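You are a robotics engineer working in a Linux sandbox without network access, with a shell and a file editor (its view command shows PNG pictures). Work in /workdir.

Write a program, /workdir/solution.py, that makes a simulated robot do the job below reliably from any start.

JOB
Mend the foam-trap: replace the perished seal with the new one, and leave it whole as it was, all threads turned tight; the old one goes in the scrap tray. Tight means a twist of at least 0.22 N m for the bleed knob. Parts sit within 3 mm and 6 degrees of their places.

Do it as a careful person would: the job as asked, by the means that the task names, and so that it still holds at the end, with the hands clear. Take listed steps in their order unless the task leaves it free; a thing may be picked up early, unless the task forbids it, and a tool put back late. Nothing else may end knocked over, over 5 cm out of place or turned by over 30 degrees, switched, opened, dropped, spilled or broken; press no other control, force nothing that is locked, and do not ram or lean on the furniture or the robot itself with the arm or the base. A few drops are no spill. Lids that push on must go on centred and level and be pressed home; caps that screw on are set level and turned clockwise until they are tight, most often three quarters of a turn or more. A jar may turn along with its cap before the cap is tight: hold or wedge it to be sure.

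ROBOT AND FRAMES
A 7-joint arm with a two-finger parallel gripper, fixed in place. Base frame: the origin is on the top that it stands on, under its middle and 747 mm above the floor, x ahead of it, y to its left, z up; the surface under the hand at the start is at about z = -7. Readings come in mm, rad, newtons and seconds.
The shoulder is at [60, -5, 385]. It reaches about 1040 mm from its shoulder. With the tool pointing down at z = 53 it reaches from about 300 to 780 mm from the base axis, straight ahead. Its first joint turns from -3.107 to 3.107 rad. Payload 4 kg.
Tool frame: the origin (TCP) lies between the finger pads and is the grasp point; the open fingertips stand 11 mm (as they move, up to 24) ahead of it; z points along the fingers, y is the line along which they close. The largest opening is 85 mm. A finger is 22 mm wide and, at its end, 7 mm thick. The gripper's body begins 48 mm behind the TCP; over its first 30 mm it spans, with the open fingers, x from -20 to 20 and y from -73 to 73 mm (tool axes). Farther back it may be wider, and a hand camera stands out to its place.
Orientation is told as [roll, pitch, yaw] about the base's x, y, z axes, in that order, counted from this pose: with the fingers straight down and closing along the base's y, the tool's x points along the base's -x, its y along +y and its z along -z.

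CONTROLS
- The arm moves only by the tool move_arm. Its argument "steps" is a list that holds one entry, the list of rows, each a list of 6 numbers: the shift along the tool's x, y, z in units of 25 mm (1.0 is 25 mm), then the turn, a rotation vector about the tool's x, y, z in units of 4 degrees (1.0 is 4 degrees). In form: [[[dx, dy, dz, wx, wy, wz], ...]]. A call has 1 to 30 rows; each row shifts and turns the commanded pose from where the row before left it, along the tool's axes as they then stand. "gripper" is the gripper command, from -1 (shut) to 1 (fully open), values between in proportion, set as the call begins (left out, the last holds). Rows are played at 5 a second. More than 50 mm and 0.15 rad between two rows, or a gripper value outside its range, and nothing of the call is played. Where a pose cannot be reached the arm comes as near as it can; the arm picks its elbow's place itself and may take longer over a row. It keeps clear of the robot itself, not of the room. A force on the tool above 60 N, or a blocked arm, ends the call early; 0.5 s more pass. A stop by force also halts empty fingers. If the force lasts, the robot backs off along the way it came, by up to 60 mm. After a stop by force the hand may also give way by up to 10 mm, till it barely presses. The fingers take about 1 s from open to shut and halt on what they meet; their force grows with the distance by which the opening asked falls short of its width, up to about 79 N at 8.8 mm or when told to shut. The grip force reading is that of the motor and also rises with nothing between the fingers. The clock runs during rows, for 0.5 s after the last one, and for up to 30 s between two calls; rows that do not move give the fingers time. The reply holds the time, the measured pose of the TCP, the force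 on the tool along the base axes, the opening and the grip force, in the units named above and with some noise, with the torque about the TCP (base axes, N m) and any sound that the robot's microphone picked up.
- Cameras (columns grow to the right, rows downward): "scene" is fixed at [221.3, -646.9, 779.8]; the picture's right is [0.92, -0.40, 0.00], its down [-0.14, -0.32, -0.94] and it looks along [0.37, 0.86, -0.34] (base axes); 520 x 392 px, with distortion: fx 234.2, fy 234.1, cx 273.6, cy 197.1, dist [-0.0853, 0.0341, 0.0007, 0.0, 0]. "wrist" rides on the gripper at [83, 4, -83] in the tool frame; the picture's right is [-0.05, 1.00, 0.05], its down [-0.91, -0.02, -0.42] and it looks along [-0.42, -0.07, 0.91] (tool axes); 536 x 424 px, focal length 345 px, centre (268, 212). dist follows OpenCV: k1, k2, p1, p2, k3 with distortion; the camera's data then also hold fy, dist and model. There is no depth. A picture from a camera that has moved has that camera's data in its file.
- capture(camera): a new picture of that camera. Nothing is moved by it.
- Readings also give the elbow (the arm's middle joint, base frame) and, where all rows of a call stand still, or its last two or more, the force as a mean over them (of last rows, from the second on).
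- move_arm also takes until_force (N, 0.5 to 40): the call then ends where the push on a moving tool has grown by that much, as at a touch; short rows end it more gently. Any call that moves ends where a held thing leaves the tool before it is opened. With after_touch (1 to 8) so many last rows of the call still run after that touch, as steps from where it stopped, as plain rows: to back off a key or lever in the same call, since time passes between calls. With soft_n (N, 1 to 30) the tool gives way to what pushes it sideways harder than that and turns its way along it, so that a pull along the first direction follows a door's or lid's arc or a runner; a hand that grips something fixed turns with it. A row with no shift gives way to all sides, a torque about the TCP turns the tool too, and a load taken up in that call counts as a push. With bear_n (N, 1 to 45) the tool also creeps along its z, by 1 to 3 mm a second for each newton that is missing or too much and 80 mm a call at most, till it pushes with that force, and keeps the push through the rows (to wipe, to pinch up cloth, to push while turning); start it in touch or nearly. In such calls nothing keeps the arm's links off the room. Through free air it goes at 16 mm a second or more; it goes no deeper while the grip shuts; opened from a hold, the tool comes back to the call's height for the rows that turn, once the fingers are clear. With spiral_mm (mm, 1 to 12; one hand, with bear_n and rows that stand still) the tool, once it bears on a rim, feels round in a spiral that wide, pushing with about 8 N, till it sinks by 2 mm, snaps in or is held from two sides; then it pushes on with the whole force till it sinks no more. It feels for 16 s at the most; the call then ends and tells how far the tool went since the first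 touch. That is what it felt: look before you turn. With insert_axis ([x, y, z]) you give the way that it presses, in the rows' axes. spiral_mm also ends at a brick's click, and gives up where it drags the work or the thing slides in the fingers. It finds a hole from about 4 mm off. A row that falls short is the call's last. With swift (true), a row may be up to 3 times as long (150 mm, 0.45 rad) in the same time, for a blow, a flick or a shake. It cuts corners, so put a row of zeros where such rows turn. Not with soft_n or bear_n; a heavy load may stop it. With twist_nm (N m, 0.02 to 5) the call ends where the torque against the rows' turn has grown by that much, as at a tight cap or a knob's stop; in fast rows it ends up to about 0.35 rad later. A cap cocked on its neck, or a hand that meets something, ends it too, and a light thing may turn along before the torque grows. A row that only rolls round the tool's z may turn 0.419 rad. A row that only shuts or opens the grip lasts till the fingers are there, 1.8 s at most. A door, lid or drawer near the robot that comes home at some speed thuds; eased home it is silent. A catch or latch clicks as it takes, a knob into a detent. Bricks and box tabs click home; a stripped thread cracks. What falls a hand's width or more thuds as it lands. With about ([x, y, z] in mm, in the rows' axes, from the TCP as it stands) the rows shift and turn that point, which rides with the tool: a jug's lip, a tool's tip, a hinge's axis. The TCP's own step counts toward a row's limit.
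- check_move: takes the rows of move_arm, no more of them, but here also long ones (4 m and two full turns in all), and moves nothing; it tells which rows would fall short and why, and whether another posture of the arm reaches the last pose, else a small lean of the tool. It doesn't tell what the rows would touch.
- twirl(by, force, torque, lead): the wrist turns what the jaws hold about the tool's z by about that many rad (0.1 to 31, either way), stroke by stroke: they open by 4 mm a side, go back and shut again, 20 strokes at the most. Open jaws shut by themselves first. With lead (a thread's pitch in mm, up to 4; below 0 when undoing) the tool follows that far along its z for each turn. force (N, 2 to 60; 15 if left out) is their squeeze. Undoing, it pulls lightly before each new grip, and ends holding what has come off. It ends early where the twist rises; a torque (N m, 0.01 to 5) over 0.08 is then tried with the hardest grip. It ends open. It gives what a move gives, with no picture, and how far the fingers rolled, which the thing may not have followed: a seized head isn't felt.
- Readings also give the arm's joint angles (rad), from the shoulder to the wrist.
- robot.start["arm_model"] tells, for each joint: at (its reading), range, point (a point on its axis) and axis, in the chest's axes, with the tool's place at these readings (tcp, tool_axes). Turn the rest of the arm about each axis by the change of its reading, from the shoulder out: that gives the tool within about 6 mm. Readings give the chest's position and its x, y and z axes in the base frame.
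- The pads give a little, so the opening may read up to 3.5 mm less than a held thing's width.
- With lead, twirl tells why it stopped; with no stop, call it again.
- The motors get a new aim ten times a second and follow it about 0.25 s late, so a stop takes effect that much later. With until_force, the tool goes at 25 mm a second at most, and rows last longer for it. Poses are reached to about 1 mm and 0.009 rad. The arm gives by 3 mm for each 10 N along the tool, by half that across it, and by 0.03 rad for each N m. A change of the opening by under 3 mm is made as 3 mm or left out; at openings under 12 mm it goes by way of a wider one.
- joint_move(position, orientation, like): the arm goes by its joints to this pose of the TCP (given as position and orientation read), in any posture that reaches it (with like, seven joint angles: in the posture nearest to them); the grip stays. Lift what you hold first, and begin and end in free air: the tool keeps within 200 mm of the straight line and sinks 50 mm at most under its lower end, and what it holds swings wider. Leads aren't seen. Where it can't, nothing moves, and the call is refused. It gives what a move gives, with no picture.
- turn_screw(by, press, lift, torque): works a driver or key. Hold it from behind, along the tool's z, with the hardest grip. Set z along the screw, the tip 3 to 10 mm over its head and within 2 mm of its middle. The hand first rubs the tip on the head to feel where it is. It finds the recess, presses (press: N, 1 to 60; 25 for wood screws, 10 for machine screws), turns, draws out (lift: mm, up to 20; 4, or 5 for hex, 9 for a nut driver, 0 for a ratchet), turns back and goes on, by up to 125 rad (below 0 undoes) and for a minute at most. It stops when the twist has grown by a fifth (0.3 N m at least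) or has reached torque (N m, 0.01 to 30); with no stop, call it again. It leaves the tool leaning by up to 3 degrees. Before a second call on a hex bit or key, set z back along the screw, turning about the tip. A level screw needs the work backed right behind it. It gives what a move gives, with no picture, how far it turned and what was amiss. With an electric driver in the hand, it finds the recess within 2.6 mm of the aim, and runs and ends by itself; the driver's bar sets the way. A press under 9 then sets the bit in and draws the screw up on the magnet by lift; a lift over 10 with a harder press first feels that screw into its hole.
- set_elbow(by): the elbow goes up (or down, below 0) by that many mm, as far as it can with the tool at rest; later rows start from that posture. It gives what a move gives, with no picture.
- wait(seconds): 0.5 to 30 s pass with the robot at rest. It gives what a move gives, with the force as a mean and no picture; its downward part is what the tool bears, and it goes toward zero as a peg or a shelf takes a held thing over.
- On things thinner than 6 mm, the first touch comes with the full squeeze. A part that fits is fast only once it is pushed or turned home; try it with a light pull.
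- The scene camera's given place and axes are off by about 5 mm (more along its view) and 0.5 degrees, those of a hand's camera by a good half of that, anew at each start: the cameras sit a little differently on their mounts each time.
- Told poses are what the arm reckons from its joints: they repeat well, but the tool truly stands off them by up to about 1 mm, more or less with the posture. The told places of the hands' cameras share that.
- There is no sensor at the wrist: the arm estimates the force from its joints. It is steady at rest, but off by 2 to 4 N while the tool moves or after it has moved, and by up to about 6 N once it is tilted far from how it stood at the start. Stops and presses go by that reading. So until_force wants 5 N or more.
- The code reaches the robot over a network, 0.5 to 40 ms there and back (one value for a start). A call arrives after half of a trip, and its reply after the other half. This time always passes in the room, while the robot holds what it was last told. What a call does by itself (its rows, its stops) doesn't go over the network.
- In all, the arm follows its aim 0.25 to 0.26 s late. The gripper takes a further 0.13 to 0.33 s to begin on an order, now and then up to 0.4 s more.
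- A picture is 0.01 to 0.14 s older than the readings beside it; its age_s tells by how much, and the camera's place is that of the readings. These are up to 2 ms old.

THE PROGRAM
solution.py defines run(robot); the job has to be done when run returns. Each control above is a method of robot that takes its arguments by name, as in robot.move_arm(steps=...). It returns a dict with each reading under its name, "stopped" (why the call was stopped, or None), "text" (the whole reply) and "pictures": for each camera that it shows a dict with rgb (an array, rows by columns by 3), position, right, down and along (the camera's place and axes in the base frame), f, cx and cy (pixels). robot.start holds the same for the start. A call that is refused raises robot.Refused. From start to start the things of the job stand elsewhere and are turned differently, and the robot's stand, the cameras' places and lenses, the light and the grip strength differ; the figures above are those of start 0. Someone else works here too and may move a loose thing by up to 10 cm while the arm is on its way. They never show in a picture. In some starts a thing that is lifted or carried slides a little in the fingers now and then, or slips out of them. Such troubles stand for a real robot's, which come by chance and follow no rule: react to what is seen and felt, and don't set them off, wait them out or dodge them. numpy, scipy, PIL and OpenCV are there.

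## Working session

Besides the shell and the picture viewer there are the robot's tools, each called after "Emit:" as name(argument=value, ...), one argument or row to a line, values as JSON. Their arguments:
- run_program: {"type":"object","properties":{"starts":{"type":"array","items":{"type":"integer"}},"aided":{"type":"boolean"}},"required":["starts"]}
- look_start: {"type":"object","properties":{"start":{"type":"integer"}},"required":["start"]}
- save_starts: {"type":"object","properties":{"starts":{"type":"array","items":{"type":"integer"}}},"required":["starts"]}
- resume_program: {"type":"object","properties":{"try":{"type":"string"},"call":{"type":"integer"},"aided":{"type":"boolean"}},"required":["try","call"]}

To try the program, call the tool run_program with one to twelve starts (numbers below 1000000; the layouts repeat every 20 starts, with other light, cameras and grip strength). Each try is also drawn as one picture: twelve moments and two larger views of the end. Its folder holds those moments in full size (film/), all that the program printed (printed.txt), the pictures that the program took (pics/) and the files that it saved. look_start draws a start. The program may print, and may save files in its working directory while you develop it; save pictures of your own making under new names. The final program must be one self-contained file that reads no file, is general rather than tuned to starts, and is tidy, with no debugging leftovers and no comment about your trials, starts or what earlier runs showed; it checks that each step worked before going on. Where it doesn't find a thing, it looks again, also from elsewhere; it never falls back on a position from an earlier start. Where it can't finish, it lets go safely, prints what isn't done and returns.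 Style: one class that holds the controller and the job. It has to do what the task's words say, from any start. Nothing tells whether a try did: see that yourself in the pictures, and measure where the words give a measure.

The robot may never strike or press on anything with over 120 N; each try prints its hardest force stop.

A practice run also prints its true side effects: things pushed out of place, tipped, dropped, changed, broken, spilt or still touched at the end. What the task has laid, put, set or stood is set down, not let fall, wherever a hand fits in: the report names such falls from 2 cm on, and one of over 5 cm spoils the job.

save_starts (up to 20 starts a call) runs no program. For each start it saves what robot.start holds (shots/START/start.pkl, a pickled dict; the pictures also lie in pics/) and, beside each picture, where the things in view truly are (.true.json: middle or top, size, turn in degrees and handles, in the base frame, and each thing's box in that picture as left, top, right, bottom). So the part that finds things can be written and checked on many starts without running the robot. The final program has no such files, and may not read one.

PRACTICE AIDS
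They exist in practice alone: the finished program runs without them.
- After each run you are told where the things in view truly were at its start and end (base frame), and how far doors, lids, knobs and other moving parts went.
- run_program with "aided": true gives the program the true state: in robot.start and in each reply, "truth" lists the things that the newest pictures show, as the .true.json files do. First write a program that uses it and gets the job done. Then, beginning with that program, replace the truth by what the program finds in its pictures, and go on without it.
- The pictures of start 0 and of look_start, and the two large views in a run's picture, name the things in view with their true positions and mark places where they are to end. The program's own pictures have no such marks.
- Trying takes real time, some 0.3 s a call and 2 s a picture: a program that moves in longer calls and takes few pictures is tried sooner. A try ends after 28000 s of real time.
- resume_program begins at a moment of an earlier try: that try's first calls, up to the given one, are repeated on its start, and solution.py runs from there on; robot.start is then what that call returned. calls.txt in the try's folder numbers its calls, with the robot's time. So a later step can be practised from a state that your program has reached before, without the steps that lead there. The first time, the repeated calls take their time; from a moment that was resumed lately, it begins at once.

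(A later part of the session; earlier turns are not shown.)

```bash
cd /workdir && wc -l src/*.py && cat src/a_vision.py
```

```text
  455 src/a_vision.py
  259 src/b_arm.py
  469 src/c_job.py
 1183 total
"""Mend the foam-trap: strip it, scrap the perished seal, and build it up again on the new one.

Lengths are in mm, in the base frame unless they are said to be in the tool's. A part's place is
told by its foot (the middle of its lower face) and its axis. A heading is the direction in which
the hand's camera stands from the fingers; a lean tips the hand away from that direction.
"""
from contextlib import suppress
from types import SimpleNamespace as Record

import cv2
import numpy as np
from scipy import ndimage
from scipy.spatial.transform import Rotation

UP = np.array([0.0, 0.0, 1.0])
FINGERS_DOWN = np.diag([-1.0, 1.0, -1.0])
SHOULDER = np.array([60.0, 0.0, 385.0])
HALF_FINGER = 11.0
HIGH = 380.0                          # at this height the hand passes over everything

ROD_TOP = 184.0                       # over the table
THREAD = Record(pitch=1.25, length=7.5)
BODY = [(95.0, 10.0), (65.0, 50.0), (4.0, ROD_TOP)]    # the trap's fixed part as (radius, height)
TIGHT = 0.5                           # N m; well over the 0.22 asked, as the arm feels twist coarsely
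LEAN = np.radians(28)                 # lets the rod pass between the gripper and its camera
SIDES = np.linspace(-2.5, 2.5, 21)    # the headings to choose from, counted from straight outward
SLANTS = np.radians([-35, 55])        # leans, a quarter turn apart, that keep the hand off the table
TRAY = Record(length=130.0, width=100.0, height=25.0, floor=4.0)
CLUTTER_HEIGHT = 270.0                # allowed for whatever else stands on the table
CELL, MAP_REACH = 4.0, 600.0          # the map of the table round the trap

# seat, slack: the foot's height over the table in the whole trap, and how far over that it may
#   be felt to stop without there being anything else that it could have caught on.
# lean, hold, inset, squeeze: the grip; the fingers' lowest corner is `hold` over the foot and
#   `inset` behind the axis, and they are asked for `squeeze` less than the part's width.
# rims: circular edges as (radius, height, face: 1 upper or -1 lower, lies on the outer wall).
KNOB = Record(name="bleed knob", radius=16.0, height=22.0, seat=172.0, slack=5.0, colour="green",
              lean=0.0, hold=4.0, inset=11.0, squeeze=6.5,
              rims=[(16.2, 5.5, -1, True), (16.2, 19.6, 1, True), (14.2, 22, 1, False)])
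PLATE = Record(name="top plate", radius=28.0, height=18.0, seat=154.0, slack=3.5, colour="black",
               lean=0.0, hold=3.0, inset=11.0, squeeze=6.5,
               rims=[(28, 6, -1, True), (28, 18, 1, True), (4.3, 18, 1, False)])
TUBE = Record(name="sight tube", radius=25.5, height=110.0, seat=50.0, slack=4.5, colour="clear",
              lean=0.0, hold=78.0, inset=11.0, squeeze=6.5,
              rims=[(25.5, 0, -1, True), (25.5, 110, 1, True),
                    (22.2, 0, -1, False), (22.2, 110, 1, False)])
FLOAT = Record(name="float", radius=18.0, height=42.0, seat=70.0, slack=10.0, colour="red",
               lean=LEAN, hold=8.0, inset=7.0, squeeze=6.5,
               rims=[(18, 4, -1, True), (18, 38, 1, True), (14, 42, 1, False),
                     (14, 0, -1, False), (5.3, 42, 1, False), (5.3, 0, -1, False)])
NEW_SEAL = Record(name="new seal", radius=17.0, height=12.0, seat=58.0, slack=10.0, colour="blue",
                  lean=LEAN, hold=1.0, inset=4.0, squeeze=3.5,
                  rims=[(17, 0, -1, True), (17, 12, 1, True),
                        (5.1, 12, 1, False), (5.1, 0, -1, False)])
OLD_SEAL = Record(**{**vars(NEW_SEAL), "name": "perished seal", "colour": "brown"})
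ONE_WAY_UP = (KNOB, PLATE)
VIVID = (KNOB, FLOAT, NEW_SEAL)


# ---------------------------------------------------------------- geometry

def wrap(angle):
    return (angle + np.pi) % (2 * np.pi) - np.pi


def norm(v):
    return np.linalg.norm(v, axis=-1)


def unit(v):
    return v / np.maximum(norm(v), 1e-9)[..., None]


def level(heading):
    return np.array([np.cos(heading), np.sin(heading), 0.0])


def at_height(point, z):
    return np.array([point[0], point[1], z])


def apart(a, b):
    """The distance between points as seen from above."""
    return norm((a - b)[..., :2])


def azimuth(point):
    return np.arctan2(point[1] - SHOULDER[1], point[0] - SHOULDER[0])


def attitude(heading, lean=0.0):
    """The tool's axes, as columns."""
    return Rotation.from_euler("xyz", [0, lean, heading + np.pi]).as_matrix() @ FINGERS_DOWN


def fingertip(opening):
    """How far the fingertips stand ahead of the TCP; their links swing on an arc."""
    return np.sqrt(57.15 ** 2 - (opening / 2 - 5.5) ** 2) - 32.6


def circle(middle, radius, count=8, axis=UP):
    first = unit(np.cross(axis, np.eye(3)[np.argmin(np.abs(axis))]))
    angles = np.arange(count) * 2 * np.pi / count
    return middle + radius * (np.outer(np.cos(angles), first) + np.outer(np.sin(angles), np.cross(axis, first)))


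def grid(middle, reach, step, along=(1, 0, 0), across=(0, 1, 0)):
    """A square of points; the first index runs `along`, the second `across`."""
    ticks = np.arange(-round(reach / step), round(reach / step) + 1) * step
    return middle + ticks[:, None, None] * np.array(along) + ticks[None, :, None] * np.array(across)


def resting_axes(part):
    """The ways in which a part can come to rest; those that are alike at both ends have half as many."""
    count = max(12, round(part.height / 3))
    axes = [UP] + [level(angle) for angle in np.arange(count) * np.pi / count]
    return axes + [-axis for axis in axes if part in ONE_WAY_UP]


def stance(part, axis):
    """The way from a resting part's place, on the table under its middle, to its foot."""
    return (part.height / 2 if abs(axis[2]) > 0.5 else part.radius) * UP - part.height / 2 * axis


# ---------------------------------------------------------------- pictures

def make_view(picture):
    """A picture as a pinhole camera, with its chroma and the strength of its edges."""
    rgb = np.asarray(picture["rgb"], np.float32)
    focal = np.array([picture["f"], picture.get("fy", picture["f"])], float)
    centre = np.array([picture["cx"], picture["cy"]], float) - 0.5
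    if picture.get("dist") is not None:
        lens = np.array([[focal[0], 0, centre[0]], [0, focal[1], centre[1]], [0, 0, 1]])
        rgb = cv2.undistort(rgb, lens, np.asarray(picture["dist"], float))
    soft = np.log(cv2.GaussianBlur(rgb, (0, 0), 1.2) + 12)
    chroma = np.dstack([soft[..., 0] - soft[..., 1], soft[..., 1] - soft[..., 2]])
    light = np.sqrt(cv2.GaussianBlur(rgb.mean(2), (0, 0), 0.8) + 12) / 6
    layers = np.dstack([light, chroma])
    du, dv = (cv2.Scharr(layers, -1, *order) / 32 for order in ((1, 0), (0, 1)))
    return Record(place=np.array(picture["position"], float), focal=focal, centre=centre,
                  axes=np.array([picture[k] for k in ("right", "down", "along")], float),
                  chroma=chroma, light=light, open=np.ones(rgb.shape[:2], np.float32),
                  edges=np.dstack([(du * du).sum(2), (du * dv).sum(2), (dv * dv).sum(2)]))


def project(view, points):
    local = (points - view.place) @ view.axes.T
    return view.centre + view.focal * local[..., :2] / np.maximum(local[..., 2:], 1.0)


def sight(view, pixel, z):
    """The point at height z that a pixel shows."""
    ray = np.append((np.asarray(pixel) - view.centre) / view.focal, 1.0) @ view.axes
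    return view.place + ray * (z - view.place[2]) / min(ray[2], -1e-3)


def sample(image, pixels):
    """An image's values at an array of pixels; zero outside it."""
    count = pixels.size // 2
    rows = np.resize(np.clip(pixels, -9, 9999).astype(np.float32), (count // 500 + 1, 500, 2))
    values = cv2.remap(np.asarray(image, np.float32), rows, None, cv2.INTER_LINEAR)
    return values.reshape(-1, *image.shape[2:])[:count].reshape(pixels.shape[:-1] + image.shape[2:])


def edge_strength(view, pixels, normals):
    """How sharply the picture changes across a line, and how sharply in all."""
    uu, uv, vv = np.moveaxis(sample(view.edges, pixels), -1, 0)
    nu, nv = normals[..., 0], normals[..., 1]
    return np.sqrt(np.abs(uu * nu * nu + 2 * uv * nu * nv + vv * nv * nv)), np.sqrt(uu + vv)


def trace(view, points, tangents):
    """Points on lines in space as pixels, with the lines' normals in the picture."""
    pixels = project(view, points)
    return pixels, unit(project(view, points + 0.2 * tangents) - pixels)[..., ::-1] * [1, -1]


def edge_score(view, points, tangents, visible=True):
    """Per outline: the summed evidence for its edges, and the number of its points in view."""
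    pixels, normals = trace(view, points, tangents)
    across, total = edge_strength(view, pixels, normals)
    along = np.sqrt(np.abs(total ** 2 - across ** 2))
    weight = visible * sample(view.open, pixels)
    return (weight * np.maximum(across - 2 * along, 0) / (total + 0.02)).sum(-1), weight.sum(-1)


def colour_mask(view, colour, wood=None):
    """The pixels that have a part's colour, or the table's, whose chroma is `wood`."""
    red, yellow = view.chroma[..., 0], view.chroma[..., 1]
    if colour == "green":
        return (red < -0.15) & (yellow > 0.1)
    if colour == "blue":
        return (red < 0.0) & (yellow < -0.1) & (red + yellow < -0.35)
    depth = view.chroma @ wood / (wood @ wood)
    hue = wrap(np.arctan2(yellow, red) - np.arctan2(wood[1], wood[0]))
    bare = (depth > 0.62) & (depth < 1.7) & (np.abs(hue) < 0.22)
    if colour == "wood":
        return bare
    if colour == "red":
        return red > max(0.45, wood[0] + 0.17)
    if colour == "brown":
        return (red > 0.15) & (red < 0.75) & (yellow > 0.0)
    if colour == "black":
        return (norm(view.chroma) < 0.5) & ~bare
    return (depth > 0.45) & (np.abs(hue) < 0.45)


def sharp_mask(view, spread):
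    """The pixels near an edge that is sharper than the table's grain."""
    return ndimage.maximum_filter(view.edges[..., 0] + view.edges[..., 2], spread) > 0.04 ** 2


def outline(part, feet, axis, eye, count=36):
    """Points on a part's rims and flanks for each foot, their tangents, and which the eye sees."""
    feet = np.asarray(feet)[..., None, :]
    lines = []
    for radius, height, face, outer in part.rims:
        spokes = circle(0, 1, count if radius > 8 else count // 2, axis)
        points = feet + height * axis + radius * spokes
        rays = eye - points
        rise = rays @ axis
        visible = face * rise > 0
        if outer:
            visible |= (rays * spokes).sum(-1) > 0
        elif radius < 8:
            drift = (rays - rise[..., None] * axis) * (part.height / (np.abs(rise) + 1e-6))[..., None]
            visible |= norm(radius * spokes + drift) < radius - 0.5
        lines.append((points, np.cross(axis, spokes), visible | (part.colour == "clear")))
    (radius, low, *_), (_, high, *_) = part.rims[:2]
    side = np.cross(axis, eye - feet)
    cosine = np.minimum(radius / (norm(side) + 1e-6), 1.0)[..., None]
    heights = np.linspace(low, high, 2 + max(2, round(count * (high - low) / 180)))[1:-1, None]
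    for sign in (-1, 1):
        spoke = cosine * np.cross(unit(side), axis) + sign * np.sqrt(1 - cosine ** 2) * unit(side)
        lines.append((feet + radius * spoke + heights * axis, axis, cosine[..., 0] < 0.7))
    return (np.concatenate([p for p, _, _ in lines], -2),
            np.concatenate([np.broadcast_to(t, p.shape) for p, t, _ in lines], -2),
            np.concatenate([np.broadcast_to(v, p.shape[:-1]) for p, _, v in lines], -1))


def colour_share(part, views, feet, axis, wood):
    """For each foot: how much of a part there would show the part's colour."""
    points = circle(np.asarray(feet)[..., None, :] + 0.7 * part.height * axis, 0.65 * part.radius, 8, axis)
    hits, seen = 0.0, 1e-3
    for view in views:
        pixels = project(view, points)
        hits = hits + sample(colour_mask(view, part.colour, wood) * view.open, pixels).sum(-1)
        seen = seen + sample(view.open, pixels).sum(-1)
    return hits / seen


def likeliest(part, views, feet, axis, wood, least_share=0.3):
    """The foot, out of many, at which colour and edges speak most for the part; and its score."""
    feet = feet.reshape(-1, 3)
    best = (feet[0] if len(feet) else np.zeros(3), 0.0)
    for batch in np.array_split(feet, 1 + len(feet) // 4000):
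        share = colour_share(part, views, batch, axis, wood)
        batch, share = batch[share >= least_share], share[share >= least_share]
        if len(batch):
            evidence, seen = np.sum(
                [edge_score(v, *outline(part, batch, axis, v.place, 24)) for v in views], 0)
            score = evidence / (seen + 15) * (0.5 + 0.5 * share)
            if score.max() > best[1]:
                best = (batch[score.argmax()], score.max())
    return best


def edge_offsets(view, pixels, normals, reach):
    """How far along each normal the nearest clear edge lies, and whether there is one."""
    steps = np.arange(-reach - 0.5, reach + 0.75, 0.5)
    across, total = edge_strength(view, pixels[:, None] + steps[:, None] * normals[:, None],
                                  normals[:, None])
    before, here, after = across[:, :-2], across[:, 1:-1], across[:, 2:]
    peaks = (here >= before) & (here > after) & (here > 0.85 * total[:, 1:-1]) & (here > 0.012)
    merit = peaks * np.sqrt(here) * np.exp(-(steps[1:-1] / reach) ** 2)
    pick = np.arange(len(pixels)), merit.argmax(1)
    bend = np.maximum(2 * here[pick] - before[pick] - after[pick], 1e-9)
    return steps[1:-1][pick[1]] + np.clip(0.25 * (after[pick] - before[pick]) / bend, -1, 1), peaks[pick]


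def fit_part(part, views, foot, axis, freedoms):
    """Pull a part's outline onto the pictures' edges.

    Each freedom is a shift and a turn (six numbers) as large as the doubt about it. `match` in
    the result is the share of the visible outline that ends on an edge.
    """
    freedoms = np.array(freedoms, float)

    def pose(amounts):
        change = amounts @ freedoms
        new_axis = Rotation.from_rotvec(change[3:]).apply(axis)
        return foot + change[:3] + part.height * (axis - new_axis), new_axis

    amounts = np.zeros(len(freedoms))
    for reach in (5, 4, 3, 2.5, 2, 2, 2):
        now, now_axis = pose(amounts)
        slopes, gaps, founds = [], [], []
        for view in views:
            points, tangents, visible = outline(part, now, now_axis, view.place, 72)
            pixels, normals = trace(view, points, tangents)
            gap, found = edge_offsets(view, pixels, normals, reach)
            levers = points - now - part.height * now_axis
            moves = freedoms[:, None, :3] + np.cross(freedoms[:, None, 3:], levers)
            slope = 100 * ((project(view, points + moves / 100) - pixels) * normals).sum(-1).T
            visible = visible & (sample(view.open, pixels) > 0.9)
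            slopes.append(slope[visible]), gaps.append(gap[visible]), founds.append(found[visible])
        slope, gap, found = (np.concatenate(x) for x in (slopes, gaps, founds))
        weighted = slope.T * found / (1 + (gap / (0.3 * reach)) ** 2) / 4
        amounts += np.linalg.solve(weighted @ slope + np.eye(len(amounts)), weighted @ gap - amounts)
    now, now_axis = pose(amounts)
    return Record(foot=now, axis=now_axis, match=(found & (np.abs(gap) < 1.0)).sum() / (len(gap) + 10))


def shifts(x, y, z):
    return np.diag([x, y, z, 0, 0, 0])[:3]


def find_part(part, views, places, axes, wood, least_share):
    """The place and axis, out of many, with which a resting part fits the pictures best."""
    guesses = [(*likeliest(part, views, places + stance(part, axis), axis, wood, least_share), axis)
               for axis in axes]
    fallen = len(axes) > 1
    freedoms, finds = [*shifts(4, 4, 0.8 if fallen else 0.3), [0, 0, 0, 0, 0, 0.15]], []
    for foot, score, axis in sorted(guesses, key=lambda guess: -guess[1])[:6]:
        fit = fit_part(part, views, foot, axis, freedoms)
        score = likeliest(part, views, fit.foot, fit.axis, wood, least_share)[1]
        finds.append(Record(part=part, place=fit.foot - stance(part, fit.axis), axis=fit.axis,
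                            fallen=fallen, match=fit.match, score=score))
    return max(finds, key=lambda find: find.match + find.score)


def stands_out(part, views, places, wood):
    """Which places show the part's colour, and sharp edges in every view that they lie in."""
    plain = colour_share(part, views, places + (part.radius - 0.7 * part.height) * UP, UP, wood) < 0.3
    for view in views:
        smooth = ~sharp_mask(view, round(2.2 * part.radius * view.focal[0] / view.place[2]))
        plain |= sample(smooth * view.open, project(view, places + part.radius * UP)) > 0.5
    return ~plain


def hide(view, corners):
    """Leave the pixels that show a convex body out of a view."""
    cv2.fillConvexPoly(view.open, cv2.convexHull(project(view, corners).round().astype(np.int32)), 0)


def hide_fingers(view, position, axes, opening):
    pad, tip = opening / 2, fingertip(opening)
    pieces = [[(12, pad + y, tip + z) for y in (-0.3, 9) for z in (1, -39)],
              [(9, pad + 5, tip - 2), (9, pad + 16, tip - 2), (9, pad + 18, tip - 45), (9, pad + 5, tip - 45)],
              [(15, pad + 2, tip - 35), (15, pad + 34, tip - 38), (20, pad + 48, -62),
               (21, pad + 3, tip - 43), (21, 4, -72)]]
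    for side in (-1, 1):
        for piece in pieces:
            corners = np.array([(sign * x, side * y, z) for x, y, z in piece for sign in (-1, 1)])
            hide(view, position + corners @ axes.T)


def without_green(view):
    """A view less the knob, which hides some of the top plate."""
    green = cv2.dilate(colour_mask(view, "green").astype(np.uint8), np.ones((5, 5)))
    return Record(**{**vars(view), "open": view.open * (1 - green)})


def knob_guesses(view):
    """(merit, place) for each green spot that could be the knob on top of the trap."""
    _, _, stats, middles = cv2.connectedComponentsWithStats(colour_mask(view, "green").astype(np.uint8))
    guesses = []
    for area, pixel in zip(stats[1:, cv2.CC_STAT_AREA], middles[1:]):
        place = sight(view, pixel, KNOB.seat + 8)
        size = np.sqrt(area) * ((place - view.place) @ view.axes[2]) / view.focal[0]
        if 12 < size < 60 and 230 < apart(place, SHOULDER) < 760:
            below = np.array([at_height(place, z) for z in range(60, 120, 5)])
            redness = sample(view.chroma @ [1.0, -1.0], project(view, below)).max()
            guesses.append((np.clip(redness, 0, 0.5) - 2 * abs(np.log(size / 30)), place))
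    return guesses


def solve_mount(sightings, height, doubt):
    """The foot that all sightings agree on, and the camera's shift and turn that make them agree."""
    rows = [np.diag([0, 0, 1 / doubt] + [1 / 3.0] * 3 + [1 / 0.005] * 3)]
    values = [rows[0][2] * height]
    for s in sightings:
        along = np.outer(unit(s.ray), unit(s.ray))
        weight = (np.eye(3) - along) / 0.4 + along / (0.6 * (norm(s.ray) / 150) ** 2)
        rows.append(weight @ np.hstack([np.eye(3), -s.axes, np.cross(s.ray, s.axes.T).T]))
        values.append(weight @ s.foot)
    return np.split(np.linalg.lstsq(np.vstack(rows), np.concatenate(values), rcond=None)[0], 3)


def table_chroma(views, trap):
    """The table's colour, taken from a ring round the trap."""
    ring = grid(trap, 260, 10)
    ring = ring[(apart(ring, trap) > 110) & (apart(ring, trap) < 260)]
    values = [sample(v.chroma, project(v, ring))[sample(v.open, project(v, ring)) > 0.9] for v in views]
    return np.median(np.concatenate(values), 0)


def bare_votes(views, points, wood):
    """For each point: in how many views it shows bare table, and in how many it shows at all."""
    pixels = [project(view, points) for view in views]
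    bare = sum(sample(colour_mask(v, "wood", wood) * v.open, p) for v, p in zip(views, pixels))
    return bare, sum(sample(v.open, p) for v, p in zip(views, pixels))


def clutter_map(views, cells, wood):
    """The cells that no view shows as table, or that some view shows as a sharp foreign edge."""
    clutter = bare_votes(views, cells, wood)[0] < 0.5
    for view in views:
        foreign = sharp_mask(view, 9) & ~colour_mask(view, "wood", wood)
        clutter |= sample(foreign * view.open, project(view, cells)) > 0.5
    return clutter


def tray_gap(points, middle, turn):
    """How far points lie outside the tray's rim as seen from above; below zero inside it."""
    local = np.abs((points - middle) @ np.array([level(turn), level(turn + np.pi / 2)]).T)
    return (local - [TRAY.length / 2, TRAY.width / 2]).max(-1)


def tray_rim(turn):
    """Points on the straight stretches of the tray's rim, from its middle, with their tangents."""
    points, tangents = [], []
    for quarter, (out, run) in enumerate([(TRAY.length, TRAY.width), (TRAY.width, TRAY.length)] * 2):
        normal, tangent = level(turn + quarter * np.pi / 2), level(turn + (quarter + 1) * np.pi / 2)
        points += [normal * (out / 2 - 1) + tangent * run * t for t in np.linspace(-0.4, 0.4, 12)]
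        tangents += [tangent] * 12
    return np.array(points), np.array(tangents)


def find_tray(views, near, reach, trap, wood):
    """The tray as a patch of its size that is not table, set exactly by its rim's edges."""
    points = grid(at_height(near, trap[2] + TRAY.height), reach + 90, CELL)
    bare, seen = bare_votes(views, points - 8 * UP, wood)
    foreign = ((seen - 2 * bare) / np.maximum(seen, 1)).astype(np.float32)
    allowed = (apart(points, trap) > 95) & (apart(points, near) <= reach)
    patches = []
    for turn in np.radians(np.arange(0, 180, 10)):
        gap = tray_gap(grid(np.zeros(3), 104, CELL), np.zeros(3), turn)
        inside, around = gap < -2, (gap > 6) & (gap < 20)
        kernel = inside / inside.sum() - around / around.sum()
        patches.append(cv2.filter2D(foreign, -1, kernel / 2, borderType=cv2.BORDER_CONSTANT))
    merit = np.max(patches, 0)
    best = Record(middle=near, turn=0.0, score=0.0)
    for _ in range(3):
        peak = np.unravel_index((merit * allowed).argmax(), merit.shape)
        middles = grid(points[peak], 15, 1.5).reshape(-1, 1, 3)
        for turn in np.radians(np.arange(0, 180, 2)):
            rim, tangents = tray_rim(turn)
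            evidence, count = np.sum([edge_score(v, middles + rim, tangents) for v in views], 0)
            score = evidence / (count + 10) * min(2 * merit[peak], 1.0)
            if score.max() > best.score:
                best = Record(middle=at_height(middles[score.argmax(), 0], trap[2]), turn=turn,
                              score=score.max())
        allowed &= apart(points, points[peak]) > 40
    return best
```

```bash
cd /workdir && cat src/b_arm.py
```

```text
# ---------------------------------------------------------------- the hand's room and reach

def upright_grip(part, heading):
    """The grip on a standing part. A grip's points are told from the part's place.

    tcp: where the hand goes. foot, up: what is to be lowest, and to point up, when it is set down.
    """
    axes = attitude(heading, part.lean)
    corner = part.hold * UP - part.inset * level(heading)
    return Record(heading=heading, lean=part.lean, width=2 * part.radius, foot=np.zeros(3), up=UP,
                  tcp=corner + HALF_FINGER * axes[:, 0] - fingertip(2 * part.radius) * axes[:, 2])


def righting_grips(part, axis):
    """Grips on a fallen part: to give it a quarter turn toward upright, or just to fetch it."""
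    middle = stance(part, axis) + part.height / 2 * axis

    def grip(heading, lean, width, up):
        fingers = attitude(heading, lean)[:, 2]
        tip = middle + 5 * fingers + max(0.0, part.height / 2 - 30) * at_height(up, 0)
        tip[2] = max(tip[2], 1.5 + HALF_FINGER * abs(np.sin(lean)))
        foot = middle - (part.height / 2 if abs(up @ axis) > 0.5 else part.radius) * up
        return Record(heading=heading, lean=lean, width=width, foot=foot, up=up,
                      tcp=tip - fingertip(width) * fingers)

    top, grips = np.arctan2(axis[1], axis[0]), []
    if axis[2] < -0.5:
        rising = np.arange(12) * np.pi / 6
    else:
        rising = [top] if part in ONE_WAY_UP else [top, top + np.pi]
        grips += [grip(top + turn, 0.0, 2 * part.radius, UP) for turn in (0, np.pi)]
        grips += [grip(top + turn, lean, part.height, UP) for turn in (np.pi / 2, -np.pi / 2)
                  for lean in (0.0, SLANTS[1]) if part is not TUBE]
    return grips + [grip(side + turn, lean, 2 * part.radius, level(side))
                    for side in rising for turn, lean in zip((0, np.pi), SLANTS)]


def gape(width):
    """The opening with which the fingers come and go."""
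    return min(width + 22, 85.0)


def hand_balls(opening):
    """Balls (x, y, z, radius) in the tool's frame that cover the fingers, hand and cameras."""
    pad, tip = opening / 2, fingertip(opening)
    side = [(0, pad + 6, tip - 9, 11), (0, pad + 8, tip - 30, 13), (0, pad + 22, -30, 19),
            (0, 52, -62, 22), (55, 25, -150, 30)]
    middle = [(0, 0, -120, 42), (-42, 0, -100, 26), (82, 0, -95, 24), (0, 0, -190, 42),
              (0, 0, -250, 45), (0, 0, -310, 55)]
    return np.array(side + [(x, -y, z, r) for x, y, z, r in side] + middle, float)


def stages(start, end, step):
    """Poses (position, heading, lean), a row apart, that lead from `start` to `end`."""
    turn = abs(end[1] - start[1]) + abs(end[2] - start[2])
    count = int(np.ceil(max(norm(end[0] - start[0]) / step, turn / 0.12, 1)))
    return list(zip(*(np.linspace(first, last, count + 1)[1:] for first, last in zip(start, end))))


def follow(model, joints, position, heading, lean):
    """The arm's joint angles at a pose close by, reached by their least motion; and its elbow."""
    points = np.vstack([model["point"], model["tcp"]]) + SHOULDER[2] * UP
    axes = unit(np.vstack([model["axis"], model["tool_axes"]]))
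    for index, change in enumerate(joints - model["at"]):
        turn = cv2.Rodrigues(change * axes[index])[0].T
        points[index:] = points[index] + (points[index:] - points[index]) @ turn
        axes[index:] = axes[index:] @ turn
    way = np.append((position - points[7]) / 1000, cv2.Rodrigues(attitude(heading, lean) @ axes[7:])[0])
    effects = np.hstack([np.cross(axes[:7], points[7] - points[:7]) / 1000, axes[:7]])
    return joints + effects @ np.linalg.solve(effects.T @ effects + 1e-4 * np.eye(6), way), points[3]


class FoamTrapJob:
    """The controller and the job."""

    def __init__(self, robot):
        self.robot = robot
        self.model = robot.start["arm_model"]
        self.aim, self.aim_axes = np.zeros(3), np.eye(3)    # the pose that the arm was last told
        self.camera_shift, self.camera_turn = np.zeros(3), np.zeros(3)
        self.trap = None                  # where the rod's axis meets the table
        self.wood = self.tray = None
        self.room = 0.0                   # map of the distance from the nearest clutter
        self.duds = []                    # places where a lost part was taken to be, but is not
        self.stack = [OLD_SEAL, FLOAT, TUBE, PLATE, KNOB]
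        self.loose = {}                   # part's name -> its part, place and axis off the trap
        self.held = None                  # the gripped part, its width; foot and axis in the tool's frame
        self.read(robot.start)

    # ------------------------------------------------------------ controller

    def read(self, reply, trust=1.0):
        """Take in a reply. Readings are coarse, so the told pose follows them only by `trust`."""
        self.position = np.array(reply["position"], float)
        self.axes = Rotation.from_euler("xyz", reply["orientation"]).as_matrix() @ FINGERS_DOWN
        self.opening = float(reply["gripper_width"])
        self.grip_force = float(reply["finger_force"])
        self.joints = np.array(reply["joint angles"], float)
        self.aim = self.aim + trust * (self.position - self.aim)
        slip = Rotation.from_matrix(self.axes @ self.aim_axes.T).as_rotvec()
        self.aim_axes = Rotation.from_rotvec(trust * slip).as_matrix() @ self.aim_axes
        unwound = azimuth(self.position) + self.joints[6]
        self.heading = unwound + wrap(np.arctan2(self.aim_axes[1, 0], self.aim_axes[0, 0]) - unwound)
        self.lean = np.arcsin(self.aim_axes[2, 0])
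        stop = reply["stopped"] or ""
        if self.held and ("left the tool" in stop or not self.grips(self.held.width)):
            self.held = None
            raise InterruptedError("it left the fingers")
        return stop

    def grips(self, width):
        return self.grip_force > 6 and -3 < self.opening - width < 2

    def unwound(self, goal, heading):
        """A heading in the turn that the wrist reaches without running into its stop."""
        outward = azimuth(self.aim) + wrap(azimuth(goal) - azimuth(self.aim))
        return outward + wrap(heading - outward)

    def strain(self, path):
        """Zero where the arm follows a path with ease; about 1 at a joint's stop, with shoulder,
        elbow or wrist straight, or with the elbow far out to the side."""
        joints, pose, strains = self.joints, (self.aim, self.heading, self.lean), []
        low, high = np.transpose(self.model["range"])
        for goal, heading, lean in path:
            for pose in stages(pose, (goal, self.unwound(goal, heading), lean), 40.0):
                joints, elbow = follow(self.model, joints, *pose)
                margin = np.minimum(joints - low, high - joints).min()
                swing = abs((elbow - SHOULDER) @ level(azimuth(pose[0]) + np.pi / 2))
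                straight = (([0.25, 0.6, 0.4] - joints[1::2]) / [0.2, 0.4, 0.35]).max()
                strains.append(max(0.0, (0.35 - margin) / 0.3, straight, (swing - 170) / 180))
        return (max(strains) + strains[-1]) / 2

    def move(self, goal, heading=None, lean=None, step=40.0, **options):
        """Go straight to a pose, `step` mm a row. Tells whether the hand got there unstopped."""
        heading = self.heading if heading is None else self.unwound(goal, heading)
        lean = self.lean if lean is None else lean
        start, turn = self.aim, abs(heading - self.heading) + abs(lean - self.lean)
        poses = stages((start, self.heading, self.lean), (goal, heading, lean), step)
        for first in range(0, len(poses), 30):
            rows = []
            for place, *angles in poses[first:first + 30]:
                axes = attitude(*angles)
                rotation = Rotation.from_matrix(self.aim_axes.T @ axes).as_rotvec(degrees=True)
                rows.append(np.append((place - self.aim) @ self.aim_axes / 25, rotation / 4).tolist())
                self.aim, self.aim_axes = place, axes
            reply = self.robot.move_arm(steps=[rows], **options)
            short = bool(reply["stopped"]) or norm(reply["position"] - self.aim) > 4
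            if short:
                way = unit(goal - start)
                self.aim = start + way * ((reply["position"] - start) @ way)
            astray = short and (turn > 0.03 or norm(reply["position"] - self.aim) > 2)
            self.read(reply, 1.0 if astray else 0.35)
            if short:
                return False
        return True

    def set_jaws(self, opening, rest=1):
        reply = self.robot.move_arm(steps=[[[0.0] * 6] * rest],
                                    gripper=float(np.clip(opening / 42.5 - 1, -1, 1)))
        self.read(reply, 1.0 if reply["stopped"] else 0.0)

    def look(self):
        """A view from the hand's camera, corrected for how it truly sits on its bracket."""
        view = make_view(self.robot.capture(camera="wrist")["pictures"]["wrist"])
        view.place += self.axes @ self.camera_shift
        view.axes = Rotation.from_rotvec(self.axes @ self.camera_turn).apply(view.axes)
        hide_fingers(view, self.position, self.axes, self.opening)
        return view

    def unfold(self):
        """Bring the arm, high over the table, into its elbow-up posture with the wrist unwound."""
        outward = azimuth(self.position)
        place = at_height(SHOULDER + level(outward) * np.clip(apart(self.position, SHOULDER), 400, 500), 420)
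        try:
            self.read(self.robot.joint_move(
                position=place.tolist(), orientation=[0.0, 0.0, float(wrap(outward + np.pi))],
                like=[float(outward), 0.3, 0.0, 1.4, 0.0, 1.4, 0.0]))
        except self.robot.Refused:
            self.move(place, outward, 0.0)

    def look_down(self, spot, side, height=400.0, lean=LEAN):
        """A view from high over a spot, or from as near to that as the arm comes with ease."""
        if self.aim[2] < 320:
            self.move(at_height(self.aim, 320))
        easy, heading = at_height(SHOULDER + level(azimuth(spot)) * 520, height), azimuth(spot) + side
        place = min(np.linspace(at_height(spot, height), easy, 9),
                    key=lambda place: max(self.strain([(place, heading, lean)]), 0.5) + apart(place, spot) / 900)
        self.move(place, heading, lean)
        return self.look()

    # ------------------------------------------------------------ finding the things

    def find_trap(self):
        """Try each green spot from close by; with none left, sweep the table for more."""
        guesses = [g for picture in self.robot.start["pictures"].values()
                   for g in knob_guesses(make_view(picture))]
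        sweep = [SHOULDER + 500 * level(np.clip(azimuth(self.position) + turn, -2.6, 2.6))
                 for turn in (0, 0.7, -0.7, 1.3, -1.3)]
        self.unfold()
        tried = []
        while guesses or sweep:
            if not guesses:
                guesses = knob_guesses(self.look_down(sweep.pop(0), 0.0, 450))
                guesses += knob_guesses(make_view(self.robot.capture(camera="scene")["pictures"]["scene"]))
                continue
            guesses.sort(key=lambda guess: guess[0])
            place = guesses.pop()[1]
            if any(apart(place, other) < 50 for other in tried):
                continue
            tried.append(place)
            views = [self.look_down(place + 50 * level(azimuth(place) + 2 * side), side, 360)
                     for side in (0.7, -0.7)]
            feet = np.array([grid(at_height(place, KNOB.seat + z), 90, 2) for z in (-20, -8, 4, 16)])
            foot, score = likeliest(KNOB, views, feet, UP, None)
            knob = fit_part(KNOB, views, foot, UP, shifts(5, 5, 10))
            plate = fit_part(PLATE, [without_green(v) for v in views], knob.foot - PLATE.height * UP,
                             UP, shifts(5, 5, 10))
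            if score > 0.08 and plate.match > 0.2:
                self.trap = plate.foot - PLATE.seat * UP
                self.wood = table_chroma(views, self.trap)
                return
        raise RuntimeError("the foam-trap was not found")

    def sight_plate(self):
        """Where one new picture puts the top plate, with the hand's axes and the line of sight."""
        view = self.look()
        feet = np.array([grid(self.trap + (KNOB.seat + z) * UP, 14, 1) for z in range(-12, 13, 6)])
        knob, _ = likeliest(KNOB, [view], feet, UP, self.wood)
        knob = fit_part(KNOB, [view], knob, UP, shifts(6, 6, 8)).foot
        rim = [without_green(view)]
        foot, _ = likeliest(PLATE, rim, grid(knob - PLATE.height * UP, 5, 0.5), UP, self.wood)
        fit = fit_part(PLATE, rim, foot, UP, shifts(6, 6, 8))
        return Record(foot=fit.foot, match=fit.match, axes=self.axes,
                      ray=fit.foot + PLATE.height * UP - view.place)

    def calibrate(self):
        """Look at the top plate from all round and touch it: that fixes the trap and the camera."""
        outward = azimuth(self.trap)
        sightings = []
        for height, side, lean in ((230, -0.8, 0), (230, -2.3, 0), (230, -1.6, LEAN), (300, -2.3, 0),
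                                   (300, 0.8, 0), (230, 2.3, 0), (230, 1.6, LEAN), (230, 0.8, 0)):
            self.move(self.trap + height * UP, outward + side, lean)
            sightings.append(self.sight_plate())
        sightings = [s for s in sightings if s.match > 0.3]
        if len(sightings) < 5:
            raise RuntimeError("the top of the foam-trap could not be measured")
        foot = solve_mount(sightings, self.trap[2] + PLATE.seat, 20.0)[0]
        straddle = 2 * KNOB.radius + 10
        touch = foot + (PLATE.height + fingertip(straddle)) * UP
        self.set_jaws(straddle)
        self.move(touch + 8 * UP, outward, 0.0)
        if self.move(touch - 8 * UP, step=1.0, until_force=6):
            raise RuntimeError("the top plate was not felt where it was seen")
        felt = self.position[2] - fingertip(self.opening) - PLATE.height
        foot, self.camera_shift, self.camera_turn = solve_mount(sightings, felt, 0.2)
        self.trap = foot - PLATE.seat * UP
        self.move(touch + 40 * UP)
```

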